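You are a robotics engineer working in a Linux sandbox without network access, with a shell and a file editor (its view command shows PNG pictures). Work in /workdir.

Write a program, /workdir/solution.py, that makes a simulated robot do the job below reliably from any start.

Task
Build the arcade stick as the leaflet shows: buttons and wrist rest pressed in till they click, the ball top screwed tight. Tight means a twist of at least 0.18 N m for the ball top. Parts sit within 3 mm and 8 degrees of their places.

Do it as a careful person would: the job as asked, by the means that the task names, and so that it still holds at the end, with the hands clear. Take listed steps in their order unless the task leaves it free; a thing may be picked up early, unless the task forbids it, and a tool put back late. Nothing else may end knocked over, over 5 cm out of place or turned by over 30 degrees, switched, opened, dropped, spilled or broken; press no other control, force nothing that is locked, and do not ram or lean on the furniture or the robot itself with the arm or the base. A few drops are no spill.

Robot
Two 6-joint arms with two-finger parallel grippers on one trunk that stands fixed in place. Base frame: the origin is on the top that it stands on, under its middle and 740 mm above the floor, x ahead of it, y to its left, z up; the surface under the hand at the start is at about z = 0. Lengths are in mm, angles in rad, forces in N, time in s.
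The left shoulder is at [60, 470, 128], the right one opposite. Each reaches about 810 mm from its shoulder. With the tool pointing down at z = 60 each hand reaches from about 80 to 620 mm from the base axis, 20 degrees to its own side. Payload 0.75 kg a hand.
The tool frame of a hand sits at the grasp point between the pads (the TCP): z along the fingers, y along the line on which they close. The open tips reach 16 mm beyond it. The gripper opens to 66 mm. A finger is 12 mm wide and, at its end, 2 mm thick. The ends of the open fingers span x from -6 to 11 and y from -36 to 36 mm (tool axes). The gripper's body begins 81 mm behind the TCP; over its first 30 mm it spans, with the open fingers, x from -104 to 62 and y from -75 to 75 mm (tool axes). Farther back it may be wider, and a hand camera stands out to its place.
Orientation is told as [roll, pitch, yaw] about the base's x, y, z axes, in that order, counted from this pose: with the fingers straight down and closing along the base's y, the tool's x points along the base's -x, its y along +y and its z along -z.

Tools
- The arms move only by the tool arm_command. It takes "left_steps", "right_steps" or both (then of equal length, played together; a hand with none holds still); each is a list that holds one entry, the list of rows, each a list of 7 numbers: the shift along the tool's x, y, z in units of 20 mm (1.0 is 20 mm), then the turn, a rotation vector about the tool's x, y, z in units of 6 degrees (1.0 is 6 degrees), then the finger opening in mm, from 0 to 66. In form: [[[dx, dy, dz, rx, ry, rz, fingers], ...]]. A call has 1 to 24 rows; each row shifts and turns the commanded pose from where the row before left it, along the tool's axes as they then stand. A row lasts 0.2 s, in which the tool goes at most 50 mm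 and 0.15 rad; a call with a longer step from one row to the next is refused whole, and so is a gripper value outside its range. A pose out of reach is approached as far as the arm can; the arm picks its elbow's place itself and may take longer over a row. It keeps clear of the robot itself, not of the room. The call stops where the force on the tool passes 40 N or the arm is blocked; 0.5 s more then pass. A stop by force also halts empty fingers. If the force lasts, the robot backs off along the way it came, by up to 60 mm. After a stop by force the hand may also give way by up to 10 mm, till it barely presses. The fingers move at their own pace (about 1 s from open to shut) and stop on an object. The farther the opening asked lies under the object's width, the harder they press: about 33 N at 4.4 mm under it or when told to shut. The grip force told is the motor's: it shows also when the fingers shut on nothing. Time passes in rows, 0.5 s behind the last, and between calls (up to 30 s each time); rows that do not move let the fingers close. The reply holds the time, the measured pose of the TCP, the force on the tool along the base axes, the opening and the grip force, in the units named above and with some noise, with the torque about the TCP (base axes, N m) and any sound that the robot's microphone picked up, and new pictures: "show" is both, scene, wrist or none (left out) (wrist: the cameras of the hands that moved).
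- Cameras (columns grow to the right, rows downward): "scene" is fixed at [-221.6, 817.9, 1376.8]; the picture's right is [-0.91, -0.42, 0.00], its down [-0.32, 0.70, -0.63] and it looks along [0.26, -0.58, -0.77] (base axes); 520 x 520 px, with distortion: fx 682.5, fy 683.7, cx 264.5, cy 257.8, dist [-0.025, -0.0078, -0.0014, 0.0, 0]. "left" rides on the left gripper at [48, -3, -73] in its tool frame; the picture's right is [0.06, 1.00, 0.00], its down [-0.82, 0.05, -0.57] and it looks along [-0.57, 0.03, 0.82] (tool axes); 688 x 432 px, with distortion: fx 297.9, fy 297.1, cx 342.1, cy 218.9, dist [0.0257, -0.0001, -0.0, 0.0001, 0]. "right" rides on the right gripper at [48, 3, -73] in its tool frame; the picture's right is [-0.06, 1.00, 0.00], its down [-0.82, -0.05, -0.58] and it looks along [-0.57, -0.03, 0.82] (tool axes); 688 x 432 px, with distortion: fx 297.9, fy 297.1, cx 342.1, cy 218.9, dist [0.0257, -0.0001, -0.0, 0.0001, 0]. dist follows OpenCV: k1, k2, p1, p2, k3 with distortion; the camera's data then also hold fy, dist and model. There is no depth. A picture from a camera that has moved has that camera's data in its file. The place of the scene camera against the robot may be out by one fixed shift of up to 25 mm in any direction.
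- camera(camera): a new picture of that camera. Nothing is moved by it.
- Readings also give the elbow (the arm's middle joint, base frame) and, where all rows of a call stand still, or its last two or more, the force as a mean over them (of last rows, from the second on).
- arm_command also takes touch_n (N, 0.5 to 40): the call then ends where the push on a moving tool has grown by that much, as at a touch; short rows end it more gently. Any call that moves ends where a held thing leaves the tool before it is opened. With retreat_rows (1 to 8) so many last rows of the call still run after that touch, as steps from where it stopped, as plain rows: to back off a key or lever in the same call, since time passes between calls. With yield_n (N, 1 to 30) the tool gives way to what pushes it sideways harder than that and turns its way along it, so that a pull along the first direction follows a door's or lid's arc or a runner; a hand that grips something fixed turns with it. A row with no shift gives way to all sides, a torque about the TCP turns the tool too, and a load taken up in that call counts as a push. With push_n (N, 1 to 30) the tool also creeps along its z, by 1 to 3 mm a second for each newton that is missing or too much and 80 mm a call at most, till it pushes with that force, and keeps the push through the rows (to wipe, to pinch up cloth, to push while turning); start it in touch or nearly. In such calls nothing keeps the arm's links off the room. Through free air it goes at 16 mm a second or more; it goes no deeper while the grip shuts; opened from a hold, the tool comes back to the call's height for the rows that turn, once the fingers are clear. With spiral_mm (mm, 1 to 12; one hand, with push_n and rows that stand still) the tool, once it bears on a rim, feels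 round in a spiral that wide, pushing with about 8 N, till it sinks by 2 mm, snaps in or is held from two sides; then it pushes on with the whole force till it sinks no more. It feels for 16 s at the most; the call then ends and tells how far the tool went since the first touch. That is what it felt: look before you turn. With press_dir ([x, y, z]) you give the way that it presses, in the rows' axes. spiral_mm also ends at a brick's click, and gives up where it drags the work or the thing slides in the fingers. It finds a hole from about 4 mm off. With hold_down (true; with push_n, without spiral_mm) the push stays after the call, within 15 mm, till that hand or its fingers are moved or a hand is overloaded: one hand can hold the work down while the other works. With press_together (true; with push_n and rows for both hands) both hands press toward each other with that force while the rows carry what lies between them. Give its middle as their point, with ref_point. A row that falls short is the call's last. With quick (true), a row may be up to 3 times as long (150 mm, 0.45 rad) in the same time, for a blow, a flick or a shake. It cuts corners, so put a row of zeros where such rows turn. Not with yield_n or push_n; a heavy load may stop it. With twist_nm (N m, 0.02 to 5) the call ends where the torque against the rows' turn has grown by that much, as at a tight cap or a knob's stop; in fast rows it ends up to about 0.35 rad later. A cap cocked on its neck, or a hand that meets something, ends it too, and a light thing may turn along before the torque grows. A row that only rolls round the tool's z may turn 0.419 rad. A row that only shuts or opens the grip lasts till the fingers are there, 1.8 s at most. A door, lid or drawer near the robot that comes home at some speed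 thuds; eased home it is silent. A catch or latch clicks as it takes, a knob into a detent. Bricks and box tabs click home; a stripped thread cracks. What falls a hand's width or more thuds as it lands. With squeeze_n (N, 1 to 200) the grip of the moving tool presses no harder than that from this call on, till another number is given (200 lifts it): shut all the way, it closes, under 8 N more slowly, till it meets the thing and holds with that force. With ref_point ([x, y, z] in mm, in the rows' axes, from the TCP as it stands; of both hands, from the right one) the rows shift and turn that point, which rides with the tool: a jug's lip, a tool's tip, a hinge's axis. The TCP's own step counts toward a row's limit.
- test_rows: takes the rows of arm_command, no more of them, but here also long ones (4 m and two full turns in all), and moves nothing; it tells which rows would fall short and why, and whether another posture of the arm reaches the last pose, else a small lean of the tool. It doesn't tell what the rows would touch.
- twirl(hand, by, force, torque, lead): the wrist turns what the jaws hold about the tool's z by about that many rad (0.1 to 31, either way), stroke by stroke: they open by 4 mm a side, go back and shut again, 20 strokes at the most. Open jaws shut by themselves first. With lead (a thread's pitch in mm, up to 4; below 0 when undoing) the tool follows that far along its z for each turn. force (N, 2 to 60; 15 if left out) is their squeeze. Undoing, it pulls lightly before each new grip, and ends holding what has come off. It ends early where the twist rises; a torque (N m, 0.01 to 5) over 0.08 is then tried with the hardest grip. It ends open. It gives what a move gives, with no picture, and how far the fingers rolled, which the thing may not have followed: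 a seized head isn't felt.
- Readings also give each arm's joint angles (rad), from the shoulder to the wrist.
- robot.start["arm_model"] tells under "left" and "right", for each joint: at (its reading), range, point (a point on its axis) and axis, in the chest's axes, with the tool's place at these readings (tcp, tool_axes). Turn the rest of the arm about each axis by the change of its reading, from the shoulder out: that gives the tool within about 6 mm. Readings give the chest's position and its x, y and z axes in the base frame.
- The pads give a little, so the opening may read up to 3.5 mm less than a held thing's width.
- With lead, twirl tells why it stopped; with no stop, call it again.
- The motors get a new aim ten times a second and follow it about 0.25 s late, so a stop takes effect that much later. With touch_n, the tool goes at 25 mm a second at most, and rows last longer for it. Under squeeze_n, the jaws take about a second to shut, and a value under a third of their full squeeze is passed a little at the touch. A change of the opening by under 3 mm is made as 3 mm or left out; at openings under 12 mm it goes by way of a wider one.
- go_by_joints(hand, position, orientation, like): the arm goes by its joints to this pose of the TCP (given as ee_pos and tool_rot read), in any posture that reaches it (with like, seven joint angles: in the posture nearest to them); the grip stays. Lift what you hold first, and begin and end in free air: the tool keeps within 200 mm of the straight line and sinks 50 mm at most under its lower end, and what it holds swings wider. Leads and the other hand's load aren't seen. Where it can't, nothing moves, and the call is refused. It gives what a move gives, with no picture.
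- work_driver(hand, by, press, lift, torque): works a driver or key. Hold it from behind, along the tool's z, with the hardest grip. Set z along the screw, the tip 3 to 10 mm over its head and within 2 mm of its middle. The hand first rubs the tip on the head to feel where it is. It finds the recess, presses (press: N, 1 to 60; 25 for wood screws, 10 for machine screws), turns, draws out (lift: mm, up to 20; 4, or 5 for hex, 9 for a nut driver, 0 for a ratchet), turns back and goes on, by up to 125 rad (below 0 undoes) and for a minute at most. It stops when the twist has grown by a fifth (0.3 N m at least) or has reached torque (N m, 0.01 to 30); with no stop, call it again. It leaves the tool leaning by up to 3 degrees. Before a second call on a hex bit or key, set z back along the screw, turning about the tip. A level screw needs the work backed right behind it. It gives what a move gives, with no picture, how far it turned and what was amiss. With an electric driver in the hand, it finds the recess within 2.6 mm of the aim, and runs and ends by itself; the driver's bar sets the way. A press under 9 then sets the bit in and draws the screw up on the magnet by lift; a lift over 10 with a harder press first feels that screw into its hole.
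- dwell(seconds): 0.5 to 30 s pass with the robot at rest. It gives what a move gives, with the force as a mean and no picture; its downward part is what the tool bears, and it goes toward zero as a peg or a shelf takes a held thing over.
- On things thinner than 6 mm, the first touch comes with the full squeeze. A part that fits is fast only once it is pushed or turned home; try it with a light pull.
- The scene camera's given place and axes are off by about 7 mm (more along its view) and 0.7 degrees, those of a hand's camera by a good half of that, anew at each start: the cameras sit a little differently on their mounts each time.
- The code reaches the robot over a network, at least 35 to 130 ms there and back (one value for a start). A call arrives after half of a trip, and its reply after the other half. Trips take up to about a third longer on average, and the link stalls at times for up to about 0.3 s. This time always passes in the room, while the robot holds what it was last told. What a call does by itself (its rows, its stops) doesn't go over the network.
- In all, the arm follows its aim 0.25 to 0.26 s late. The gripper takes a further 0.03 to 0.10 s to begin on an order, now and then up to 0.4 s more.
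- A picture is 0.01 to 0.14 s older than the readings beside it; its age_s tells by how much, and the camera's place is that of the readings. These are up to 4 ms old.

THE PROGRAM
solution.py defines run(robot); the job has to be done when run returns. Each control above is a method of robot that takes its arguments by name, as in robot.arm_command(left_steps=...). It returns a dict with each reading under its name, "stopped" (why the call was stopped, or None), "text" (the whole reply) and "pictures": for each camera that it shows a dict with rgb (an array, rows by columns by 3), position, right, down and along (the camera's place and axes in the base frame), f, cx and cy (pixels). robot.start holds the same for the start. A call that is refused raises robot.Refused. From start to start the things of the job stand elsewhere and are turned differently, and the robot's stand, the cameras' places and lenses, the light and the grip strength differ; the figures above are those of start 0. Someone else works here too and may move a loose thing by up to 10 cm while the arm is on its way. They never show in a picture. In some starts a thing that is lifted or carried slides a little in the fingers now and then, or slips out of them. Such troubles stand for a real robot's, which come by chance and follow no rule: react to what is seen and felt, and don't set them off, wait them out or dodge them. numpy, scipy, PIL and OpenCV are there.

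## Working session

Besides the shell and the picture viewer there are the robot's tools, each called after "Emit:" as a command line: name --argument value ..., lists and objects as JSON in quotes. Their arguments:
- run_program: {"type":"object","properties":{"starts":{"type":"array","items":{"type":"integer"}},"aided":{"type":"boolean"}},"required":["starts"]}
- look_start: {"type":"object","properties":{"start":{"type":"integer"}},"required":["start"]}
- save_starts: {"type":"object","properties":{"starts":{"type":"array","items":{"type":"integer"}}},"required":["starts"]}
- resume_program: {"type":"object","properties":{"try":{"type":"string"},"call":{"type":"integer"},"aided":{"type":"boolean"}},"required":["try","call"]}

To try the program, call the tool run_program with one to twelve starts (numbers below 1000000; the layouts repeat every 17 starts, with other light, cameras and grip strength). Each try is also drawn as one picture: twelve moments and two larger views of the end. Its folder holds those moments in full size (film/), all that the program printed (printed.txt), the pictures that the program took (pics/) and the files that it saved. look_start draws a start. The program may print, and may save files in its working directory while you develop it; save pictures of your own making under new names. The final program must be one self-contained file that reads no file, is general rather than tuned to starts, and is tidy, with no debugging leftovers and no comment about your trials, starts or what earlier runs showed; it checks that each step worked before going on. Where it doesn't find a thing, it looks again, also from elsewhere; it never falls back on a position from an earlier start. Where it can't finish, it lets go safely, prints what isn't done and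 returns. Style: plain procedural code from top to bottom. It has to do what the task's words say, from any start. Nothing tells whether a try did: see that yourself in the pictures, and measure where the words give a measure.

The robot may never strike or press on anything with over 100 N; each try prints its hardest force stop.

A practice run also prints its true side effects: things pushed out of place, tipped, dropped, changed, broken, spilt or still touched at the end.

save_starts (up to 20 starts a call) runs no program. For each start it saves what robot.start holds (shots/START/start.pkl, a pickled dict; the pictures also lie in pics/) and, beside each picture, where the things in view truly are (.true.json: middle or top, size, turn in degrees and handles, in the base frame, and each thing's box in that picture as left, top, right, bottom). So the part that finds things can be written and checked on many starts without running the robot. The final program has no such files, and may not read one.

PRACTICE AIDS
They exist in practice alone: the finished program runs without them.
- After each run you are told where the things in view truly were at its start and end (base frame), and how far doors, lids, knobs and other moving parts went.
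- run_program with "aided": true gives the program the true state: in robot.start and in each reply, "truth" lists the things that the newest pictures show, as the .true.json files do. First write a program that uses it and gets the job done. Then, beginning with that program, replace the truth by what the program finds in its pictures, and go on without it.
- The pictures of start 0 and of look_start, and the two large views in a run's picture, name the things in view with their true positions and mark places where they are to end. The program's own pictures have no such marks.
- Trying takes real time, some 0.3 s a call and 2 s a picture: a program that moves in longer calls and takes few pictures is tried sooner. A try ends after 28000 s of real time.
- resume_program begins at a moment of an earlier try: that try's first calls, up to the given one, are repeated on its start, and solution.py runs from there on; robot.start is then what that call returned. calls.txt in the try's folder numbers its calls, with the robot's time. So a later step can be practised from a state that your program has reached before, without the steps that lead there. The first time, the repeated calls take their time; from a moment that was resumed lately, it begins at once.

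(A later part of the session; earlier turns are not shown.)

```bash
cd /workdir; cat dev/src/00* dev/src/10_geometry.py dev/src/20_arm.py 2>/dev/null
```

```text
"""Builds the arcade stick as its leaflet shows.

The arms' readings are degrees off, so both arms are first calibrated against the case with their
hand cameras. Each part is then found, taken, measured in the fingers, set in its place and checked.
Lengths are in mm and angles in rad. Poses are 4 x 4 matrices in the base frame unless named otherwise.
"""
from itertools import product

import cv2
import numpy as np
from scipy.ndimage import map_coordinates
from scipy.optimize import least_squares
from scipy.spatial.transform import Rotation

UP = np.array([0.0, 0.0, 1.0])
TOOL_DOWN = np.diag([-1.0, 1.0, -1.0])


class Unfinished(Exception):
    """A step of the job that cannot be done."""


# ---------------------------------------------------------------- geometry

def turn(vector):
    return cv2.Rodrigues(np.asarray(vector, float))[0]


def turn_vector(matrix):
    return Rotation.from_matrix(matrix).as_rotvec()


def pose(position=(0, 0, 0), axes=np.eye(3)):
    result = np.eye(4)
    result[:3, :3], result[:3, 3] = axes, position
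    return result


def inverse(frame):
    return pose(-frame[:3, :3].T @ frame[:3, 3], frame[:3, :3].T)


def carry(frame, points):
    """Points given in a frame, told in its parent."""
    return np.asarray(points, float) @ frame[:3, :3].T + frame[:3, 3]


def shifted(frame, by):
    return pose(by) @ frame


def nudged(frame, change):
    """The frame shifted by change[:3] and turned about its origin by change[3:] degrees."""
    return pose(frame[:3, 3] + change[:3], turn(np.radians(change[3:])) @ frame[:3, :3])


def flat_pose(x, y, z, yaw):
    return pose((x, y, z), turn(UP * yaw))


def yaw_of(frame):
    return np.arctan2(frame[1, 0], frame[0, 0])


def tool_axes(yaw, pitch=0.0, roll=0.0):
    return Rotation.from_euler("xyz", [roll, pitch, yaw]).as_matrix() @ TOOL_DOWN


def unit(vectors):
    return vectors / (np.linalg.norm(vectors, axis=-1, keepdims=True) + 1e-12)


def square(columns):
    left, _, right = np.linalg.svd(np.column_stack(columns))
    return left @ right


def turn_onto(start, end):
    """The shortest turn that takes one direction to another."""
    axis = np.cross(start, end)
    if np.linalg.norm(axis) < 1e-9:
        axis = np.cross(start, np.eye(3)[np.argmin(np.abs(start))])
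    return turn(unit(axis) * angle_between(start, end))


def angle_between(one, other):
    return np.arccos(np.clip(unit(one) @ unit(other), -1, 1))


def wrapped(angle):
    return (angle + np.pi) % (2 * np.pi) - np.pi


def spokes(count):
    angles = np.arange(count) * 2 * np.pi / count
    return np.column_stack([np.cos(angles), np.sin(angles), np.zeros(count)])


# ---------------------------------------------------------------- arms

JOINTS = [0, 1, 3, 4, 5, 6]
LINK, WRIST = 303.0, 200.0
REACH = 584.0
TRAVEL_HEIGHT = 150.0
OPEN = 66.0
# How far the command must lead each joint to move it down (row 0) and up (row 1) its range,
# and what each metre of reach adds to that.
LEAD = np.array([[-1.5, 4, -13, -2, -3, -3], [1.5, 5, -1.5, 2, 1, 2.5]]) / 1000
LEAD_BY_REACH = np.array([[0, -74, 0, 0, 0, 0], [0, -22, 0, 0, 0, 0]]) / 1000
# How far from its goal each joint is left rather than turned back, and what the tool's misses weigh.
PLAY = np.array([1, 4, 4, 1, 1, 4]) / 1000
WEIGHTS = np.array([1, 1, 0.4, 40, 40, 20])


def make_arm(robot, name):
    start = robot.start
    model, picture = start["arm_model"][name], start["pictures"][name]
    chest = np.array(start["chest position"], float)
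    arm = {
        "robot": robot, "name": name, "grip": OPEN, "heard": [], "adrift": True, "lens": picture,
        "offsets": np.zeros(6), "gains": np.ones(3), "elbow limit": 505.0 if name == "right" else 540.0,
        "axes": unit(np.array(model["axis"], float)[JOINTS]),
        "points": np.array(model["point"], float)[JOINTS] + chest,
        "at": np.array(model["at"], float)[JOINTS],
        "range": np.array(model["range"], float)[JOINTS],
        "home": pose(model["tcp"] + chest, square(model["tool_axes"])),
        "lead": LEAD.copy(),
    }
    take_reading(arm, start)
    camera = pose(picture["position"], square([picture["right"], picture["down"], picture["along"]]))
    arm["given_mount"] = arm["mount"] = inverse(arm["read"]) @ camera
    arm["aim"] = arm["joints"] + leads(arm, arm["joints"]).mean(axis=0)
    return arm


def forward(arm, joints):
    """The tool's pose at these joint angles, and its Jacobian."""
    frame, axes, points = np.eye(4), np.empty((6, 3)), np.empty((6, 3))
    for i, (axis, point) in enumerate(zip(arm["axes"], arm["points"])):
        axes[i], points[i] = frame[:3, :3] @ axis, carry(frame, point)
        spin = turn(axis * (joints[i] - arm["at"][i]))
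        frame = frame @ pose(point - spin @ point, spin)
    frame = frame @ arm["home"]
    return frame, np.vstack([np.cross(axes, frame[:3, 3] - points).T, axes.T])


def solve_joints(arm, goal, joints):
    joints = np.array(joints, float)
    for _ in range(25):
        frame, jacobian = forward(arm, joints)
        miss = np.r_[goal[:3, 3] - frame[:3, 3], turn_vector(goal[:3, :3] @ frame[:3, :3].T)]
        step = np.linalg.lstsq(jacobian, miss, rcond=None)[0]
        joints += step * min(1.0, 0.5 / (np.abs(step).max() + 1e-12))
        if np.abs(step).max() < 1e-5:
            return joints
    return None


def wrist_reach(arm, frame):
    """The way from the shoulder to the wrist."""
    return frame[:3, 3] - WRIST * frame[:3, 2] - arm["points"][1]


def elbow_room(arm, frame):
    """How much farther the elbow, which folds back as the hand comes near, may go toward the wall."""
    reach = wrist_reach(arm, frame)
    rise = np.arctan2(reach[2], np.hypot(*reach[:2])) + np.arccos(min(np.linalg.norm(reach) / (2 * LINK), 1))
    return arm["elbow limit"] - abs(arm["points"][1][1] + LINK * np.cos(rise) * unit(reach[:2])[1])


def posture(arm, goal):
    """The joint readings that put the tool truly at a pose, or None where it is out of reach."""
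    reach = wrist_reach(arm, goal)
    if np.linalg.norm(reach) > REACH or np.hypot(*reach[:2]) < 100 or elbow_room(arm, goal) < 0:
        return None
    side = arm["axes"][0][2]
    heading = np.arctan2(reach[1], reach[0])
    yaw = np.arctan2(-goal[0, 1], goal[1, 1])
    joints = solve_joints(arm, goal, [side * heading, 0.2, 1.5, 0.0, 1.4, side * wrapped(heading - yaw)])
    if joints is None:
        return None
    joints = wrapped(joints - arm["offsets"])
    inside = (joints > arm["range"][:, 0] + 0.15) & (joints < arm["range"][:, 1] - 0.15)
    return joints if inside.all() and joints[4] > 0.2 and abs(joints[3]) < 1.7 else None


def take_reading(arm, reply):
    name = arm["name"]
    roll, pitch, yaw = reply[name + "_tool_rot"]
    arm["read"] = pose(reply[name + "_ee_pos"], tool_axes(yaw, pitch, roll))
    rough = np.array(reply[name + "_joint angles"], float)[JOINTS]
    fine = solve_joints(arm, arm["read"], rough)
    arm["joints"] = fine if fine is not None and np.abs(fine - rough).max() < 0.02 else rough
    arm["width"] = reply[name + "_width"]
    arm["force"] = np.array(reply.get(name + "_mean force", reply[name + "_wrist_force"]), float)
    arm["twist"] = -arm["read"][:3, 2] @ reply[name + "_ft_torque"]
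    arm["reply"] = reply
    arm["heard"] += [line for line in reply.get("text", "").splitlines() if line.startswith("heard")]


def tool_pose(arm):
    """Where the tool truly is."""
    return forward(arm, arm["joints"] + arm["offsets"])[0]


def off_by(arm, goal):
    return np.linalg.norm((tool_pose(arm) - goal)[:3, 3] * WEIGHTS[:3])


def rows_along(frames, grip):
    rows = []
    for before, after in zip(frames, frames[1:]):
        step = inverse(before) @ after
        rows.append([*step[:3, 3] / 20, *np.degrees(turn_vector(step[:3, :3])) / 6, grip])
    return [[float(value) for value in row] for row in rows]


def path_between(arm, start, end, stride):
    """Poses from one set of joint angles to another: straight but for the elbow's sake, never round a joint's stop."""
    first, last = forward(arm, start)[0][:3, 3], forward(arm, end)[0][:3, 3]
    count = int(max(1, np.ceil(np.linalg.norm(last - first) / stride)))
    while True:
        frames = [pose(first + share * (last - first), forward(arm, start + share * (end - start))[0][:3, :3])
                  for share in np.linspace(0, 1, count + 1)]
        least = min(0.0, elbow_room(arm, frames[0]), elbow_room(arm, frames[-1])) - 2
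        for frame in frames:
            while elbow_room(arm, frame) < least and np.linalg.norm(wrist_reach(arm, frame)) < REACH - 100:
                frame[:2, 3] += 3 * unit(wrist_reach(arm, frame)[:2])
        steps = [np.linalg.norm((a - b)[:3, 3]) for a, b in zip(frames, frames[1:])]
        turns = [np.linalg.norm(turn_vector(a[:3, :3].T @ b[:3, :3])) for a, b in zip(frames, frames[1:])]
        if max(turns) < 0.14 and max(steps) < 48:
            return frames
        count = max(count + 1, int(count * max(turns) / 0.14))


def send(arm, rows, **options):
    """Plays rows; tells whether they all ran."""
    for first in range(0, len(rows), 24):
        reply = arm["robot"].arm_command(**{arm["name"] + "_steps": [rows[first:first + 24]]}, **options)
        take_reading(arm, reply)
        if reply["stopped"] or "approached as far as" in reply["text"]:
            arm["aim"], arm["adrift"] = arm["joints"].copy(), True
            return False
    return True


def still_rows(arm, count):
    return [[0.0] * 6 + [float(arm["grip"])] for _ in range(count)]


def leads(arm, joints):
    return arm["lead"] + LEAD_BY_REACH * np.hypot(*wrist_reach(arm, forward(arm, joints)[0])[:2]) / 1000


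def aim_for(arm, goal, free):
    """The joint command that brings the tool to rest at a goal against the joints' friction."""
    gap, lead, (down, up) = goal - arm["joints"], arm["aim"] - arm["joints"], leads(arm, goal)
    stays = (np.abs(gap) < PLAY) & (gap * (lead - (down + up) / 2) < 0)
    if not stays.all():
        jacobian = forward(arm, goal + arm["offsets"])[1] * WEIGHTS[:, None]
        gap[~stays] += np.linalg.lstsq(jacobian[:, ~stays], jacobian[:, stays] @ gap[stays], rcond=None)[0]
    # A joint that sticks just short of its goal is urged harder.
    urged = free & (np.abs(gap) < 0.012)
    going = np.where(gap > 0, np.where(urged, np.maximum(lead, up), up), np.where(urged, np.minimum(lead, down), down))
    resting = np.clip(lead, 0.8 * down + 0.2 * up, 0.2 * down + 0.8 * up) if free else lead
    return arm["joints"] + np.where(stays | (np.abs(gap) < 0.0006), resting, gap + going)


def move(arm, goal, stride=40.0, free=True, **options):
    """Takes the tool straight to a true pose; tells whether nothing stopped it. Free moves teach the friction."""
    joints = posture(arm, goal)
    if joints is None:
        return False
    before, aim = arm["joints"], aim_for(arm, joints, free)
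    rows = rows_along(path_between(arm, arm["aim"], aim, stride), arm["grip"])
    arm["aim"] = aim
    if not send(arm, rows + still_rows(arm, 1), **options):
        return False
    moved = arm["joints"] - before
    if free and not arm["adrift"] and np.abs(moved).max() < 0.3:
        error = np.clip(aim - arm["joints"] - leads(arm, joints), -0.008, 0.008)
        error *= np.array([moved < -0.004, moved > 0.004])
        arm["lead"] += 0.08 * (error.sum(axis=0) + error / 2)
    return True


def renew_aim(arm):
    """Makes the commanded pose known again after a call that left it open. Only in free air."""
    aim = arm["joints"] + leads(arm, arm["joints"]).mean(axis=0)
    frame = forward(arm, aim)[0]
    angles = Rotation.from_matrix(frame[:3, :3] @ TOOL_DOWN).as_euler("xyz")
    try:
        take_reading(arm, arm["robot"].go_by_joints(
            hand=arm["name"], position=frame[:3, 3].tolist(), orientation=angles.tolist(),
            like=np.insert(aim, 2, 0.0).tolist()))
    except arm["robot"].Refused:
        return
    arm["aim"], arm["adrift"] = aim, False


def set_grip(arm, opening, **options):
    arm["grip"] = float(np.clip(opening, 0, OPEN))
    send(arm, still_rows(arm, 3), **options)


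def settle(arm, goal, within=0.4, stride=20.0):
    """Takes the tool to a pose and corrects it until it is that near; tells whether nothing was in the way."""
    for attempt in range(7):
        if not move(arm, goal, stride) or np.linalg.norm(arm["force"]) > 20:
            return False
        if off_by(arm, goal) < within * (1 + attempt / 4):
            return True
    return off_by(arm, goal) < 3


def withdraw(arm, by):
    """Moves the hand off what it may touch, and makes its commanded pose known again."""
    for share in (1.0, 0.6, 0.3):
        if posture(arm, shifted(tool_pose(arm), share * by)) is not None:
            move(arm, shifted(tool_pose(arm), share * by), 8.0)
            break
    if arm["adrift"]:
        renew_aim(arm)
```

```bash
cd /workdir; cat dev/src/30_camera.py dev/src/40_case.py
```

```text
# ---------------------------------------------------------------- pictures

# Corners of one finger in the tool frame, y counted outward from the inner face of its tip.
TIP_FRONT, TIP_REAR, TIP_OUTER = (8.1, 0.0, 15.8), (-1.5, 0.0, 15.8), (8.1, 2.7, 15.8)
FINGER_FRONT, FINGER_REAR = (15.65, 17.0, -20.0), (-17.6, 4.4, -30.0)
# Level maps of the table.
MAP_CELL, MAP_CORNER, MAP_SHAPE = 3.0, np.array([-150.0, -720.0]), (400, 300)
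MAP_SPOTS = np.stack([*np.mgrid[:MAP_SHAPE[0], :MAP_SHAPE[1]][::-1] * MAP_CELL + MAP_CORNER[:, None, None],
                      np.zeros(MAP_SHAPE)], axis=-1)


def make_view(arm, picture):
    return {"arm": arm, "picture": picture, "joints": arm["joints"], "width": arm["width"], "layers": {},
            "tool": tool_pose(arm), "camera": tool_pose(arm) @ arm["mount"], "mount": arm["mount"]}


def look(arm):
    reply = arm["robot"].camera(camera=arm["name"])
    return make_view(arm, reply["pictures"][arm["name"]])


def project(view, points, camera=None):
    picture = view["picture"]
    camera = view["camera"] if camera is None else camera
    local = (np.reshape(points, (-1, 3)) - camera[:3, 3]) @ camera[:3, :3]
    x, y = (local[:, :2] / np.maximum(local[:, 2:], 1e-3)).T
    k1, k2, p1, p2 = picture["dist"][:4]
    r2 = np.minimum(x * x + y * y, 4.0)
    scale = 1 + k1 * r2 + k2 * r2 * r2
    pixels = np.column_stack([(x * scale + 2 * p1 * x * y + p2 * r2) * picture["f"] + picture["cx"],
                              (y * scale + 2 * p2 * x * y + p1 * r2) * picture["fy"] + picture["cy"]])
    pixels[local[:, 2] < 1] = -1e4
    return np.clip(pixels, -1e4, 1e4)


def rays(view, pixels):
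    picture = view["picture"]
    lens = np.array([[picture["f"], 0, picture["cx"]], [0, picture["fy"], picture["cy"]], [0, 0, 1]])
    flat = cv2.undistortPoints(np.reshape(pixels, (-1, 1, 2)).astype(float), lens, np.array(picture["dist"], float))
    return unit(np.column_stack([flat[:, 0], np.ones(len(flat))])) @ view["camera"][:3, :3].T


def at_height(view, pixels, height):
    """Where the rays through these pixels meet a level plane."""
    ways, eye = rays(view, pixels), view["camera"][:3, 3]
    return eye + ways * ((height - eye[2]) / np.minimum(ways[:, 2], -0.02))[:, None]


def finger_edges(width):
    """Points on the fingers' outline in the tool frame, each edge's direction, and its side."""
    points, tangents = [], []
    for side in (1, -1):
        for start, end, count, sense in ((TIP_OUTER, FINGER_FRONT, 14, 1), (TIP_REAR, FINGER_REAR, 14, -1),
                                         (TIP_FRONT, TIP_REAR, 4, -1)):
            start, end = (np.add(corner, (0, width / 2, 0)) * (1, side, 1) for corner in (start, end))
            points.append(start + np.linspace(0.15, 0.85, count)[:, None] * (end - start))
            tangents.append(np.tile(unit(end - start) * sense * side, (count, 1)))
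    return np.vstack(points), np.vstack(tangents)


def clear_of_fingers(view, margin=3):
    """Mask of the pixels that the fingers do not cover."""
    mask = np.ones(view["picture"]["rgb"].shape[:2], np.uint8)
    front, rear = np.subtract(FINGER_FRONT, TIP_OUTER), np.subtract(FINGER_REAR, TIP_REAR)
    blade = [TIP_FRONT, TIP_REAR, TIP_REAR + 2.0 * rear, (10, 60, -66), TIP_OUTER + 2.2 * front, TIP_OUTER]
    knuckle = [(26 + 9.5 * x, y, -59 + 10.5 * z) for x, z, _ in spokes(12) for y in (5, 27)]
    for side in (1, -1):
        for corners in (blade, knuckle):
            points = (np.array(corners, float) + (0, view["width"] / 2, 0)) * (1, side, 1)
            pixels = project(view, points, view["mount"])
            hull = cv2.convexHull(np.round(pixels[pixels[:, 0] > -1e4]).astype(np.int32))
            cv2.fillConvexPoly(mask, hull, 0)
    return cv2.erode(mask, np.ones((2 * margin + 1,) * 2, np.uint8)) > 0


def inside(mask, pixels, border=2):
    columns, rows = np.round(pixels).astype(int).T
    within = (columns >= border) & (rows >= border) & (columns < mask.shape[1] - border) & (rows < mask.shape[0] - border)
    return within & mask[np.where(within, rows, 0), np.where(within, columns, 0)]


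def colours(view):
    """The picture, lightly smoothed, with the camera's colour cast taken out."""
    return cv2.GaussianBlur(view["picture"]["rgb"].astype(np.float32), (0, 0), 0.7) * view["arm"]["gains"].astype(np.float32)


def sample(image, pixels):
    return map_coordinates(image, [pixels[..., 1], pixels[..., 0]], order=1, mode="nearest")


def edge_normals(view, points, tangents, camera=None):
    """Pixels of edge points and the unit normals there, to the left of each tangent in the picture."""
    pixels = project(view, points, camera)
    along = unit(project(view, points + 0.3 * tangents, camera) - pixels)
    return pixels, np.column_stack([along[:, 1], -along[:, 0]])


def rises(image, pixels, normals, offsets):
    """How steeply an image rises along each normal at each of the offsets."""
    spots = pixels[:, None] + normals[:, None] * np.broadcast_to(offsets, (len(pixels), np.shape(offsets)[-1]))[..., None]
    return sample(image, spots + 0.8 * normals[:, None]) - sample(image, spots - 0.8 * normals[:, None])


def peaks(strength, offsets):
    """For each row of strengths the offset of its best peak, near peaks preferred, and its height."""
    rows, last = np.arange(len(strength)), len(offsets) - 2
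    best = np.argmax(strength * np.exp(-0.8 * (offsets / offsets[-1]) ** 2), axis=1)
    for _ in range(3):
        best = np.clip(best, 1, last)
        best += np.argmax([strength[rows, best + step] for step in (-1, 0, 1)], axis=0) - 1
    real = (best >= 1) & (best <= last)
    best = np.clip(best, 1, last)
    before, top, after = (strength[rows, best + step] for step in (-1, 0, 1))
    shift = np.clip(0.5 * (before - after) / np.minimum(before - 2 * top + after, -1e-9), -1, 1)
    return offsets[best] + shift * (offsets[1] - offsets[0]), np.where(real, top, 0.0)


def misses(view, edges, camera=None, frame=None):
    """Distances in pixels from model points to the picture's edges that were matched to them."""
    points, found, normals = edges
    points = points if frame is None else carry(frame, points)
    return ((project(view, points, camera) - found) * normals).sum(axis=1)


def joined(edges, more):
    return tuple(np.vstack(pair) for pair in zip(edges, more))


def robust_fit(errors, priors, start, scale):
    """Least squares that outliers among the errors do not sway."""
    values = np.array(start, float)
    for _ in range(4):
        error = errors(values)
        weights = np.r_[1 / np.sqrt(1 + (error / scale) ** 2), np.ones(len(priors(values)))]
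        now = np.r_[error, priors(values)]
        slopes = np.column_stack([(np.r_[errors(values + step), priors(values + step)] - now) / 0.01
                                  for step in 0.01 * np.eye(len(values))])
        values -= np.linalg.lstsq(slopes * weights[:, None], now * weights, rcond=None)[0]
    return values


def level_map(view, image, height):
    """An image laid out on a level plane, rows along y and columns along x, and where it is known."""
    pixels = project(view, MAP_SPOTS + height * UP)
    known = inside(clear_of_fingers(view, 6), pixels).reshape(MAP_SHAPE)
    pixels = pixels.reshape(*MAP_SHAPE, 2).astype(np.float32)
    return cv2.remap(image, pixels[..., 0], pixels[..., 1], cv2.INTER_LINEAR), known


def best_placement(maps, templates, size, yaws):
    """The score and the level pose at which templates, given by along and across, match level maps best."""
    half = int(size / MAP_CELL)
    ys, xs = np.mgrid[-half:half + 1, -half:half + 1] * MAP_CELL
    best = (-np.inf, None)
    for yaw in np.radians(yaws):
        layouts = templates(xs * np.cos(yaw) + ys * np.sin(yaw), ys * np.cos(yaw) - xs * np.sin(yaw))
        score = sum(cv2.filter2D(np.float32(image), -1, np.float32(layout), borderType=cv2.BORDER_CONSTANT)
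                    for image, layout in zip(maps, layouts))
        _, top, _, (column, row) = cv2.minMaxLoc(score)
        if top > best[0]:
            best = (top, flat_pose(*MAP_SPOTS[row, column], yaw))
    return best
# ---------------------------------------------------------------- the case

# The case's frame lies in the middle of its top, x along its length with the lever on the left.
CASE_TOP = 50.0
CASE_HALF = np.array([130.0, 90.0])
CASE_BOX = np.r_[CASE_HALF, CASE_TOP / 2]
BOX_CORNERS = np.array([(-1, -1, 0), (1, -1, 0), (1, 1, 0), (-1, 1, 0)]) * np.r_[CASE_HALF, 0]
LEVER = np.array([-78.0, 8.0, 0.0])
SHAFT_HEIGHT = 37.0
RECESS = np.array([0.0, -66.0, 0.0])
# The leaflet's buttons in its order: colour, place and radius of the hole.
BUTTONS = [("white", (-45, 67), 12), ("green", (-8, 67), 12),
           ("blue", (20, 16), 15), ("yellow", (54, 30), 15), ("red", (91, 30), 15),
           ("red", (14, -22), 15), ("blue", (49, -8), 15), ("yellow", (86, -8), 15)]


def case_edges():
    """Edges on the case's top: points, directions to their brighter side, and what they belong to."""
    points, normals, names = [], [], []

    def circle(name, centre, radius, count, sense):
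        points.append(np.r_[centre[:2], 0] + radius * spokes(count))
        normals.append(sense * spokes(count))
        names.extend([name] * count)

    def outline(name, corners, spacing, sense, trim):
        for start, end in zip(corners, np.roll(corners, -1, axis=0)):
            count = max(2, int(np.linalg.norm(end - start) / spacing))
            points.append(start + np.linspace(trim, 1 - trim, count)[:, None] * (end - start))
            normals.append(np.tile(sense * np.cross(unit(end - start), UP), (count, 1)))
            names.extend([name] * count)

    corners = np.array([(-1, -1, 0), (1, -1, 0), (1, 1, 0), (-1, 1, 0)], float)
    for index, (_, place, radius) in enumerate(BUTTONS):
        circle(f"hole {index}", place, radius - 0.22, 24, 1)
    circle("ring", LEVER, 38.8, 48, 1)
    circle("ring", LEVER, 40.9, 48, -1)
    for way in spokes(8):
        across = 4 * np.cross(UP, way)
        outline("mark", LEVER + np.array([27.4 * way - across, 36.4 * way, 27.4 * way + across]), 9, -1, 0.35)
    for corner in corners:
        circle("mark", corner * (119.2, 79.2, 0), 2.95, 6, -1)
    outline("recess", RECESS + corners * (99.9, 14.95, 0), 6, 1, 0.06)
    outline("rim", corners * np.r_[CASE_HALF, 0], 8, 1, 0.09)
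    return np.vstack(points), np.vstack(normals), np.array(names)


def fit_case(view, case, searches, parts=()):
    """Fits the case's edges from a guess of its pose; gives the pose, the matched edges and their share."""
    image = colours(view)
    shade, orange = np.sqrt(image.mean(axis=2)) / 4, (image[..., 0] - image[..., 2]) / 80
    in_sight = clear_of_fingers(view) & ~cover(view, [(part["kind"], view["tool"] @ part["hold"])
                                                     for part in parts if part["hold"] is not None])
    built = [part for part in parts if part["built"]]
    clear = in_sight & ~cover(view, [(part["kind"], case @ pose(part["seat"])) for part in built])
    caps = [part for part in built if part["kind"] in GROOVES
            and np.linalg.norm(carry(case, part["seat"]) - view["camera"][:3, 3]) < 190]
    points, bright, names = case_edges()
    eye = carry(inverse(case), view["camera"][:3, 3])
    usable = ~((names == "rim") & (((eye - points) * bright).sum(axis=1) > 0))
    points, bright, names = points[usable], bright[usable], names[usable]
    pivot = pose(carry(inverse(case), view["tool"][:3, 3]) * (1, 1, 0))
    guess, change = case @ pivot, np.zeros(6)

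    def placed(values):
        return nudged(guess, values) @ inverse(pivot)

    for search in searches:
        case = placed(change)
        pixels, normals = edge_normals(view, carry(case, points), np.cross(bright, UP) @ case[:3, :3].T)
        offsets = np.arange(-search, search + 0.1, 0.5)
        strength = np.where((names == "ring")[:, None], rises(orange, pixels, normals, offsets),
                            rises(shade, pixels, normals, offsets))
        offset, height = peaks(strength, offsets)
        shown = inside(clear, pixels)
        good = shown & (height > 0.05)
        edges, count = (points[good], (pixels + normals * offset[:, None])[good], normals[good]), shown.sum()
        for cap in caps:
            (spots, found, across), more = match_cap(view, cap, case @ pose(cap["seat"]), offsets, in_sight)
            edges, count = joined(edges, (spots + cap["seat"], found, across)), count + more
        change = robust_fit(lambda values: misses(view, edges, frame=placed(values)),
                            lambda values: values * (0.3, 0.3, 1, 1.5, 1.5, 0.6) * (0.3 if search > 4 else 1.0), change, max(search / 6, 0.35))
    close = np.abs(misses(view, edges, frame=placed(change))) < 0.9
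    return placed(change), tuple(part[close] for part in edges), close.sum() / max(count, 1)


def guess_case(views):
    """A rough pose of the case: a dark slab with an orange ring, sought in the views laid out level."""
    dark, ring = np.zeros((2, *MAP_SHAPE), np.float32)
    for view in views:
        image, known = level_map(view, colours(view), CASE_TOP)
        red, green, blue = image.transpose(2, 0, 1) + 4
        dark += known * np.where(blue > 0.88 * red, np.where(green < 170, 1.0, 0.0), -1.0)
        thin = cv2.morphologyEx((red - green) / (red + green), cv2.MORPH_TOPHAT, np.ones((4, 4), np.uint8))
        ring += known * np.clip(thin - 0.04, 0, 0.1) * 10

    def slab_and_ring(along, across):
        beyond = np.maximum(np.abs(along) - CASE_HALF[0], np.abs(across) - CASE_HALF[1])
        return [np.where(beyond < 0, 1.0, np.where(beyond < 25, -1.0, 0.0)),
                6 * np.exp(-0.5 * ((np.hypot(along - LEVER[0], across - LEVER[1]) - 40) / 12) ** 2)]

    return shifted(best_placement([dark, ring], slab_and_ring, 195, range(0, 360, 4))[1], CASE_TOP * UP)


def seek_case(view, case, parts=()):
    """Fits the case where its guessed pose or the camera's may be far out; None if it is not seen."""
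    tool = pose(view["tool"][:3, 3])
    tries = [np.zeros(6)] + [sign * step for step in np.diag([14, 14, 0, 4, 4, 6])[[0, 1, 3, 4, 5]] for sign in (1, -1)]
    for change in tries:
        fit = fit_case(view, nudged(tool, change) @ inverse(tool) @ case, (24, 18, 12, 8, 5, 3, 2, 2), parts)
        if fit[2] > 0.6 and len(fit[1][0]) > 130:
            return fit
    return None


def find_finger_edges(view, search):
    points, tangents = finger_edges(view["width"])
    pixels, normals = edge_normals(view, points, tangents, view["mount"])
    offsets = np.arange(-search, search + 0.1, 0.5)
    offset, height = peaks(rises(np.sqrt(colours(view).mean(axis=2)) / 4, pixels, normals, offsets), offsets)
    good = (height > 0.3) & inside(np.ones(view["picture"]["rgb"].shape[:2], bool), pixels)
    return points[good], (pixels + normals * offset[:, None])[good], normals[good]


def renew_views(views):
    for view in views:
        view["mount"] = view["arm"]["mount"]
        view["tool"] = forward(view["arm"], view["joints"] + view["arm"]["offsets"])[0]
        view["camera"] = view["tool"] @ view["mount"]


def calibrate_mount(arm, views):
    """Finds where the camera sits on the hand from the fingers' outline."""
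    shift = np.zeros(3)
    for search in (36, 24, 14, 8, 4, 2):
        for view in views:
            view["fingers"] = find_finger_edges(view, search)
        shift = robust_fit(lambda by: np.concatenate([misses(view, view["fingers"], shifted(arm["given_mount"], by))
                                                      for view in views]),
                           lambda by: by / 2, shift, max(search / 5, 0.4))
        arm["mount"] = shifted(arm["given_mount"], shift)
        renew_views(views)


def calibrate(arms, views, case):
    """Finds the joints' offsets, the cameras' mounts and the case's pose that explain all matched edges."""
    def unpack(values):
        mounts = {arm["name"]: (np.radians(part[:6]), nudged(arm["given_mount"], part[6:]))
                  for arm, part in zip(arms, values[3:].reshape(-1, 12))}
        return flat_pose(values[0], values[1], CASE_TOP, np.radians(values[2])), mounts

    def errors(values):
        frame, mounts = unpack(values)
        result = [values[3:] / np.tile([3, 1.5, 1.5, 3, 3, 3, 4, 4, 4, 0.3, 0.3, 0.3], len(arms))]
        for view in views:
            offsets, mount = mounts[view["arm"]["name"]]
            result.append(misses(view, view["fingers"], mount) / 2)
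            if "edges" in view:
                camera = forward(view["arm"], view["joints"] + offsets)[0] @ mount
                result.append(misses(view, view["edges"], camera, frame) / 2.5)
        return np.concatenate(result)

    start = [case[0, 3], case[1, 3], np.degrees(yaw_of(case))]
    for arm in arms:
        start += [*np.degrees(arm["offsets"]), *(arm["mount"] - arm["given_mount"])[:3, 3], 0, 0, 0]
    case, mounts = unpack(least_squares(errors, start, loss="soft_l1", f_scale=0.5, max_nfev=30).x)
    for arm in arms:
        arm["offsets"], arm["mount"] = mounts[arm["name"]]
    renew_views(views)
    return case
```

```bash
cd /workdir; cat dev/src/50_parts.py
```

```text
# ---------------------------------------------------------------- the parts

BALL = 17.5
# A part's frame lies in its middle with z up as it is built in. Round parts: (radius, z) along the outline.
PROFILES = {
    "arcade button": [(11.0, -12.2), (14.4, -11.4), (16.5, 4.0), (16.5, 6.7), (12.1, 11.1), (6.0, 12.2)],
    "menu button": [(8.0, -12.2), (11.4, -11.4), (13.5, 4.0), (13.5, 6.7), (9.1, 11.1), (4.0, 12.2)],
    "sleeve": [(6.5, -13.4), (6.5, 13.4)],
    "dust disc": [(19.0, -1.0), (19.0, 1.0)],
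    "ball top": [(BALL * np.cos(angle), max(BALL * np.sin(angle), -16.0)) for angle in np.radians(range(-85, 90, 10))],
}
CLOUDS = {kind: np.vstack([radius * spokes(60) + z * UP for radius, z in profile]) for kind, profile in PROFILES.items()}
# The radius and the height of the dark line round a button's cap.
GROOVES, GROOVE_HEIGHT = {"arcade button": 12.8, "menu button": 9.8}, 7.6
REST_HALF = np.array([99.5, 14.5, 8.0])
BOARD_HALF = np.array([95.0, 28.0, 7.5])
PEG_SHOULDER, PEG_TOP, PEG_SPACING = 27.0, 34.0, 62.0
CLOUDS["wrist rest"] = np.array(list(product((-1, 1), repeat=3))) * REST_HALF
# Mixes of red, green and blue in which each colour stands out from wood and from the case.
MIXES = {"red": (1, -1, 0), "orange": (1, -1, 0), "yellow": (0.4, 0.5, -1.2), "green": (-1, 1.4, -0.4),
         "blue": (-0.8, 0, 1), "white": (-0.3, 0, 1), "black": (-0.5, -0.5, 0)}


def hull(kind, spacing=7):
    """Points on a part's surface."""
    if kind == "wrist rest":
        return np.array(list(product(np.linspace(-1, 1, 15), (-1, 1), (-1, 1)))) * REST_HALF
    return CLOUDS[kind][::spacing]


def colour_mask(view, colour):
    image = colours(view)
    red, green, blue = image.transpose(2, 0, 1)
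    total = red + green + blue + 20
    if colour == "white":
        return (blue > 0.745 * red) & (green > 0.88 * red) & (blue < 1.1 * red) & (total > np.where(blue < 0.93 * red, 280, 520))
    if colour == "black":
        return (total < 0.55 * cv2.morphologyEx(total, cv2.MORPH_CLOSE, np.ones((45, 45), np.uint8))) & (total < 200)
    return {"red": (red - np.maximum(green, blue) > 0.27 * total) & (green - blue < 0.09 * total),
            "orange": (red - green > 0.17 * total) & (green - blue > 0.07 * total),
            "yellow": (np.minimum(red, green) - blue > 0.21 * total) & (red - green < 0.17 * total),
            "green": green - np.maximum(red, blue) > 0.09 * total,
            "blue": blue - np.maximum(red, green) > 0.13 * total}[colour]


def layers(view, colour):
    """The picture in the colour's mix, the colour's mask and the mask of what the fingers leave clear."""
    if colour not in view["layers"]:
        clear = clear_of_fingers(view, 2)
        view["layers"][colour] = (colours(view) @ np.float32(MIXES[colour]), colour_mask(view, colour) & clear, clear)
    return view["layers"][colour]


def log_shade(view):
    if "shade" not in view["layers"]:
        view["layers"]["shade"] = np.log(colours(view).sum(axis=2) + 20)
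    return view["layers"]["shade"]


def rest_outline(view, frame):
    """Points of the wrist rest's orange pad that make its outline, and the direction of each edge."""
    shoulder = np.array([(0.0, 0.5)] + [(2.5 * np.cos(a) - 2.5, 5.5 + 2.5 * np.sin(a)) for a in np.radians(np.arange(0, 91, 15))])
    points, tangents = [], []
    for across, along, count in ((1, 0, 22), (0, 1, 6)):
        for side, station in product((1, -1), np.linspace(-1, 1, count) * (REST_HALF[along] - 6)):
            section = np.zeros((len(shoulder), 3))
            section[:, along], section[:, across] = station, side * (REST_HALF[across] - (0.8, 0.4)[across] + shoulder[:, 0])
            section[:, 2] = shoulder[:, 1]
            points.append(section)
            tangents.append(np.cross(UP, side * np.eye(3)[across]))
    points = np.array(points)
    normals = edge_normals(view, carry(frame, points[:, -1]), -np.array(tangents) @ frame[:3, :3].T)[1]
    reach = (project(view, carry(frame, points)).reshape(len(points), -1, 2) * normals[:, None]).sum(axis=2)
    return points[np.arange(len(points)), reach.argmax(axis=1)], normals


def outline(view, kind, frame):
    """Points of a part that make its outline in a view, and the outward normals there."""
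    if kind == "wrist rest":
        return rest_outline(view, frame)
    cloud, normals = CLOUDS[kind], spokes(48)[:, :2]
    if kind in GROOVES and "held" not in view and angle_between(view["camera"][:3, 3] - frame[:3, 3], frame[:3, 2]) < 1.15:
        # A button's sides lie in shade.
        cloud = cloud[cloud[:, 2] > 5]
    points = cloud[(project(view, carry(frame, cloud)) @ normals.T).argmax(axis=0)]
    if kind == "sleeve":
        flanks = np.flatnonzero(points[:, 2] != np.roll(points[:, 2], 1))
        points = np.vstack([points[::2]] + [points[flanks] * (1, 1, share) for share in np.linspace(-0.8, 0.8, 10)])
        normals = np.vstack([normals[::2]] + [normals[flanks]] * 10)
    return points, normals


def unblocked(view, points, colour=None):
    """Which points neither the case nor the wrist rest hides; black ones are also lost before the case's walls."""
    result = np.ones(len(points), bool)
    for frame, half in view.get("blocks", ()):
        eye, ends = carry(inverse(frame), view["camera"][:3, 3]), carry(inverse(frame), points)
        crossings = np.array([(side * half - eye) / (ends - eye + 1e-9) for side in (-1, 1)])
        enter, leave = crossings.min(axis=0).max(axis=1), crossings.max(axis=0).min(axis=1)
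        before = (1 - enter) * np.linalg.norm(ends - eye, axis=1) < 5
        if colour == "black" and half is not REST_HALF:
            before &= crossings.min(axis=0).argmax(axis=1) == 2
        result &= (enter > leave) | before | (np.abs(ends) < half).all(axis=1)
    return result


def cover(view, things):
    """Mask of the pixels that parts, given by kind and pose, cover."""
    mask = np.zeros(view["picture"]["rgb"].shape[:2], np.uint8)
    for kind, frame in things:
        pixels = project(view, carry(frame, hull(kind, 1) * (1 + 2 / np.abs(CLOUDS[kind]).max(axis=0))))
        if (pixels[:, 0] > -1e4).any():
            cv2.fillConvexPoly(mask, cv2.convexHull(pixels[pixels[:, 0] > -1e4].astype(np.int32)), 1)
    return mask > 0


def match_groove(view, kind, frame, offsets, clear):
    """Matches the near half of the dark line round a button's cap; gives the matched edges and how many points show."""
    ways = spokes(48)[spokes(48) @ unit(carry(inverse(frame), view["camera"][:3, 3]) * (1, 1, 0)) > 0.1]
    points = GROOVES[kind] * ways + GROOVE_HEIGHT * UP
    pixels, normals = edge_normals(view, carry(frame, points), np.cross(ways, UP) @ frame[:3, :3].T)
    before, line, after = (sample(log_shade(view), pixels[:, None] + normals[:, None] * (offsets + by)[:, None])
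                           for by in (-2.5, 0, 2.5))
    offset, depth = peaks((before + after) / 2 - line - np.abs(before - after) / 3, offsets)
    good = inside(clear, pixels) & (depth > 0.06)
    return (points[good], (pixels + normals * offset[:, None])[good], normals[good]), inside(clear, pixels).sum()


def match_colour(view, colour, frame, points, normals, offsets, clear):
    """Matches points of a part's outline to where its colour ends; gives the matched edges and how many points show."""
    pixels = project(view, carry(frame, points))
    offset, height = peaks(-rises(layers(view, colour)[0], pixels, normals, offsets), offsets)
    found = pixels + normals * offset[:, None]
    shown = inside(clear, pixels + normals) & inside(clear, pixels - normals)
    shown &= unblocked(view, carry(frame, points), colour)
    good = shown & inside(clear, found + normals) & (height > 6)
    return (points[good], found[good], normals[good]), shown.sum()


def match_cap(view, part, frame, offsets, clear):
    """Matches the far half of a built-in button's outline, where no shade blurs it."""
    points, normals = (values[::2] for values in outline(view, part["kind"], frame))
    far = points @ unit(carry(inverse(frame), view["camera"][:3, 3]) * (1, 1, 0)) < 5
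    return match_colour(view, part["colour"], frame, points[far], normals[far], offsets, clear)


def match_outline(view, part, frame, search):
    """Matches a part's outline, and a held button's groove too."""
    offsets, clear = np.arange(-search, search + 0.1, 0.5), layers(view, part["colour"])[2]
    edges, shown = match_colour(view, part["colour"], frame, *outline(view, part["kind"], frame), offsets, clear)
    if "held" in view and part["kind"] in GROOVES:
        line, count = match_groove(view, part["kind"], frame, offsets, clear)
        return joined(edges, line), shown + count
    return edges, shown


def fit_part(views, part, frame, slack, searches):
    """Fits a part's outline in the views; slack tells how far (mm, degrees) its pose may be from the guess.

    Gives the pose and, for each view, how many points of the outline fit and how many show."""
    free, change = np.flatnonzero(slack), np.zeros(np.count_nonzero(slack))

    def placed(values):
        return nudged(frame, np.eye(6)[free].T @ values)

    for search in searches:
        matches = [match_outline(view, part, placed(change), search) for view in views]

        def errors(values):
            moved = placed(values)
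            return np.concatenate([misses(view, edges, frame=moved) for view, (edges, _) in zip(views, matches)])

        change = robust_fit(errors, lambda values: 2 * values / np.array(slack)[free], change, max(search / 5, 0.5))
    return placed(change), np.array([((np.abs(misses(view, edges, frame=placed(change))) < 1.0).sum(), shown)
                                     for view, (edges, shown) in zip(views, matches)])


def filling(view, part, frame):
    """The share of a part's silhouette that has its colour, less that of a band round it."""
    _, mask, clear = layers(view, part["colour"])
    points, normals = outline(view, part["kind"], frame)
    shown = unblocked(view, carry(frame, points), part["colour"])
    pixels, normals, middle = project(view, carry(frame, points))[shown], normals[shown], project(view, frame[:3, 3])
    inner = np.vstack([middle + share * (pixels - 1.5 * normals - middle) for share in (0.55, 0.7, 0.85)])
    shares = [inside(mask, spots).sum() / max(inside(clear, spots).sum(), 1) for spots in (inner, pixels + 4 * normals)]
    return shares[0] - shares[1]


def lying(kind, spot, floor, axis):
    """The pose of a part with this axis that rests over a spot on a floor."""
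    axes = turn_onto(UP, unit(np.array(axis, float)))
    return pose((spot[0], spot[1], floor - (CLOUDS[kind] @ axes.T)[:, 2].min()), axes)


def has_heading(kind, frame):
    """Whether a resting part's outline changes as it turns on the table."""
    return kind == "wrist rest" or (kind != "ball top" and abs(frame[2, 2]) < 0.7)


def showing(views, part, frame):
    """The views in which a part at this pose would show, the nearest first."""
    spots = carry(frame, 8 * spokes(8))
    views = [view for view in views
             if (inside(layers(view, part["colour"])[2], project(view, spots), 6) & unblocked(view, spots)).mean() > 0.6]
    if part["kind"] == "sleeve":
        # Seen nearly end on, the sleeve's glossy flank mirrors the table.
        views = [view for view in views if abs(unit(view["camera"][:3, 3] - frame[:3, 3]) @ frame[:3, 2]) < 0.93] or views
    return sorted(views, key=lambda view: np.linalg.norm(view["camera"][:3, 3] - frame[:3, 3]))[:4]


def groove(view, frame):
    """How much darker the line is where an arcade button's cap would meet its rim."""
    eye = carry(inverse(frame), view["camera"][:3, 3])
    ways = spokes(36)[spokes(36) @ unit(eye * (1, 1, 0)) > -0.2]
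    points = ways[:, None] * np.arange(7.0, 16.6, 0.5)[:, None] + GROOVE_HEIGHT * UP
    shade = sample(log_shade(view), project(view, carry(frame, points)).reshape(len(ways), -1, 2))
    dips = np.minimum(np.maximum.accumulate(shade, axis=1), np.maximum.accumulate(shade[:, ::-1], axis=1)[:, ::-1]) - shade
    return np.percentile(dips[:, 5:].max(axis=1), 35)


def judge(views, part, frame):
    """Fits a resting part from a guess of its pose; gives a mark for the fit, 1 at best, and the pose."""
    views = showing(views, part, frame)
    likely = [view for view in views if filling(view, part, frame) > 0.15]
    if len(likely) < max(1, min(2, len(views) - 1)):
        return 0.0, frame
    turns, marks = has_heading(part["kind"], frame), []
    slack = (10, 10, 0.2 if part["kind"] == "wrist rest" else 1.5, 0, 0, 20 * turns)
    frame = fit_part(likely, part, frame, slack, (18, 12, 7, 4, 2.5)[0 if part["kind"] == "sleeve" and turns else 2:])[0]
    for view in likely:
        own, ((fit, shown),) = fit_part([view], part, frame, (2, 2, 0, 0, 0, turns), (3, 2))
        marks.append(fit / (shown + 3) * max(filling(view, part, own), 0) ** 0.5)
    mark = sum(sorted(marks)[-2:]) / min(len(views), 2)
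    if part["colour"] == "red" and frame[2, 2] > 0.7:
        grooved = np.mean([min(groove(view, frame), 0.2) for view in likely]) > 0.085
        mark *= 1.0 if grooved == (part["kind"] == "arcade button") else 0.6
    return mark, frame


def blobs(world, view, part):
    """The middles of the patches in a view that have a part's colour and about its size."""
    mask = layers(view, part["colour"])[1].astype(np.uint8)
    if part["colour"] == "black":
        # The case's walls and the shade at their foot are black too.
        for ends in zip(BOX_CORNERS, np.roll(BOX_CORNERS, 1, axis=0)):
            wall = project(view, carry(world["case"], [*ends, *(1.05 * np.array(ends[::-1]) - CASE_TOP * UP)]))
            if (wall > -1e4).all():
                cv2.fillConvexPoly(mask, wall.astype(np.int32), 0)
        mask = cv2.morphologyEx(mask, cv2.MORPH_CLOSE, np.ones((5, 5), np.uint8))
    mask = cv2.morphologyEx(mask, cv2.MORPH_OPEN, np.ones((3, 3), np.uint8))
    _, _, stats, middles = cv2.connectedComponentsWithStats(mask)
    reach = np.linalg.norm(at_height(view, middles, 15.0) - view["camera"][:3, 3], axis=1) / view["picture"]["f"]
    share = stats[:, cv2.CC_STAT_AREA] * reach ** 2 / np.ptp(CLOUDS[part["kind"]][:, 0]) ** 2
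    return middles[1:][(share[1:] > 0.2) & (share[1:] < 6)]


def open_seats(world, part):
    """The poses in which a part would lie loose in the seats that fit it; the sleeve looks too much like the shaft."""
    return [world["case"] @ pose(other["seat"] + max(other["proud"], 0.5) * UP) for other in world["parts"]
            if other["kind"] == part["kind"] != "sleeve" and not other["built"]]


def beyond_edge(base, half, spot):
    """How far a spot lies outside the footprint of a box."""
    return (np.abs(carry(inverse(base), spot)[:2]) - half[:2]).max()


def floors_under(world, part, frame):
    """The heights that a part at about this pose may stand on: a seat, a peg, another thing or the table."""
    spot, foot, floors = frame[:3, 3], carry(frame, CLOUDS[part["kind"]])[:, 2].min(), [0.0]
    for seat in open_seats(world, part):
        if np.linalg.norm(seat[:2, 3] - spot[:2]) < 5:
            return [carry(seat, CLOUDS[part["kind"]])[:, 2].min()]
    if part["kind"] == "dust disc" and abs(foot - PEG_SHOULDER) < 6:
        return [PEG_SHOULDER]
    rest = world["rest"]
    bases = [(world["board"], BOARD_HALF, 10), (shifted(world["case"], -CASE_TOP / 2 * UP), CASE_BOX, 4),
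             (world["case"] @ pose(rest["seat"]) if rest["built"] else rest["frame"], REST_HALF, 4)]
    for base, half, doubt in bases[:2 if part["kind"] == "wrist rest" else 3]:
        if base is not None and beyond_edge(base, half, spot) < doubt:
            floors = floors * int(beyond_edge(base, half, spot) > -doubt) + [base[2, 3] + half[2]]
    return floors


def guesses(world, views, part, upset):
    """Poses that a part might have at the patches of its colour: upright, or upset."""
    kind, tried = part["kind"], []
    axes = [UP] + upset * {"sleeve": [*spokes(12)[:6]], "ball top": [], "dust disc": []}.get(kind, [-UP, *spokes(12) + 0.12 * UP])
    floors = (0.0, 2 * REST_HALF[2], CASE_TOP) + (PEG_SHOULDER,) * (kind == "dust disc")
    for view, floor in product(views, floors):
        for pixel, axis in product(blobs(world, view, part), axes):
            height = lying(kind, UP, floor, axis)[2, 3]
            spot = at_height(view, pixel, height)[0]
            frame = lying(kind, spot, floor, axis)
            if not within_job(world, spot) or all(abs(other - floor) > 5 for other in floors_under(world, part, frame)):
                continue
            if floor == CASE_TOP and at_seat(world, spot, part):
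                continue
            if not any(np.linalg.norm(spot - other) < 5 and way is axis for other, way in tried):
                tried.append((spot, axis))
                yield frame


def at_seat(world, spot, part):
    """Whether a spot lies over a built-in part or, for a black part, over any of the case's dark hollows."""
    local = carry(inverse(world["case"]), spot)[:2]
    return any((np.abs(local - other["seat"][:2]) < (REST_HALF[:2] + 4 if other is world["rest"] else 15)).all()
               for other in world["parts"] if other["built"] or part["colour"] == "black")


def within_job(world, spot):
    """Whether a spot is in the arms' reach and clear of the leaflet and of other work."""
    column, row = np.round((spot[:2] - MAP_CORNER) / MAP_CELL).astype(int)
    return np.hypot(*spot[:2]) < 720 and 0 <= row < MAP_SHAPE[0] and 0 <= column < MAP_SHAPE[1] and world["clutter"][row, column] < 18


def candidates(world, views, part, upset):
    """Marks and poses of what looks like a part in the views."""
    if part["kind"] == "wrist rest":
        return [judge(views, part, guess_rest(views))]
    seats = open_seats(world, part) if upset and any(other["built"] or "last seen" in other for other in world["parts"]) else []
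    return [judge(views, part, frame) for frame in [*guesses(world, views, part, upset), *seats]]


def guess_rest(views):
    seen, known = np.zeros((2, *MAP_SHAPE), np.float32)
    for view in views:
        mask, clear = level_map(view, layers(view, "orange")[1].astype(np.float32), 13.0)
        seen, known = seen + mask * clear, known + clear
    return best_bar((seen - 0.3 * known) / (known + 0.2), REST_HALF)


def find_board(world, views):
    """The pose of the peg board, whose wood is redder than the table's."""
    tint, known = np.zeros((2, *MAP_SHAPE), np.float32)
    for view in views:
        image, clear = level_map(view, colours(view), 2 * BOARD_HALF[2])
        red, green, blue = image.transpose(2, 0, 1) + 2
        clear &= (blue < 0.73 * red) & (blue > 0.35 * red) & (green > 0.74 * red) & (green > 50)
        tint, known = tint + clear * (red - green) / (red + green), known + clear
    tint /= known + 1e-3
    return best_bar(np.clip(tint - np.median(tint[known > 0]), 0, 0.035) * (world["clutter"] < 18), BOARD_HALF)


def best_bar(evidence, half):
    """The pose on the table at which a box of this half size covers the most evidence and has the least round it."""
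    def bar(along, across):
        beyond = np.maximum(np.abs(along) - half[0], np.abs(across) - half[1])
        return [np.where(beyond < 0, 1.0, np.where(beyond < 15, -1.0, 0.0))]

    return shifted(best_placement([evidence], bar, 120, range(0, 180, 2))[1], half[2] * UP)


def list_parts():
    """The parts in the leaflet's order, each with its seat in the case's frame."""
    parts = [(f"{colour} {kind}", kind, colour, (*place, -4.0), f"hole {index}")
             for index, (colour, place, radius) in enumerate(BUTTONS)
             for kind in ["arcade button" if radius > 13 else "menu button"]]
    parts += [("wrist rest", "wrist rest", "orange", RECESS + 4.0 * UP, "recess"),
              ("sleeve", "sleeve", "black", LEVER + 13.4 * UP, None),
              ("dust disc", "dust disc", "white", LEVER + 1.0 * UP, None),
              ("ball top", "ball top", "red", LEVER + 43.0 * UP, None)]
    return [{"name": name, "kind": kind, "colour": colour, "seat": np.array(seat, float), "edges": edges,
             "frame": None, "hold": None, "built": False, "blocked": [], "proud": 0.0}
            for name, kind, colour, seat, edges in parts]


def mark_blocks(world, views):
    rest = world["rest"]["frame"]
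    for view in views:
        view["blocks"] = [(shifted(world["case"], -CASE_TOP / 2 * UP), CASE_BOX)]
        view["blocks"] += [] if rest is None else [(rest, REST_HALF)]


def is_taken(world, colour, frame):
    """Whether a pose belongs to another part, or proved to be no part when seen from close by."""
    others = [part["frame"] for part in world["parts"] if part["colour"] == colour and part["frame"] is not None]
    return any(np.linalg.norm(other[:3, 3] - frame[:3, 3]) < 24 for other in others)


def find_parts(world, views, wanted):
    """Gives the wanted parts that have no pose the poses that fit best in the views."""
    for rests, upset, least in ((True, False, 0.4), (False, False, 0.62), (False, True, 0.5)):
        mark_blocks(world, views)
        missing = [part for part in wanted if part["frame"] is None and (part["kind"] == "wrist rest") == rests]
        found = [(mark * (1.0 if frame[2, 2] > 0.7 else 0.85), kind, colour, frame)
                 for kind, colour in sorted({(part["kind"], part["colour"]) for part in missing})
                 for mark, frame in candidates(world, views, {"kind": kind, "colour": colour}, upset)]
        for mark, kind, colour, frame in sorted(found, key=lambda entry: -entry[0]):
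            takers = [part for part in missing if part["frame"] is None and (part["kind"], part["colour"]) == (kind, colour)]
            if mark > least and takers and not is_taken(world, colour, frame):
                takers[0]["frame"] = frame
                if kind == "dust disc" and abs(frame[2, 3] - PEG_SHOULDER) < 5:
                    world["board"][:2, 3] = frame[:2, 3]
```

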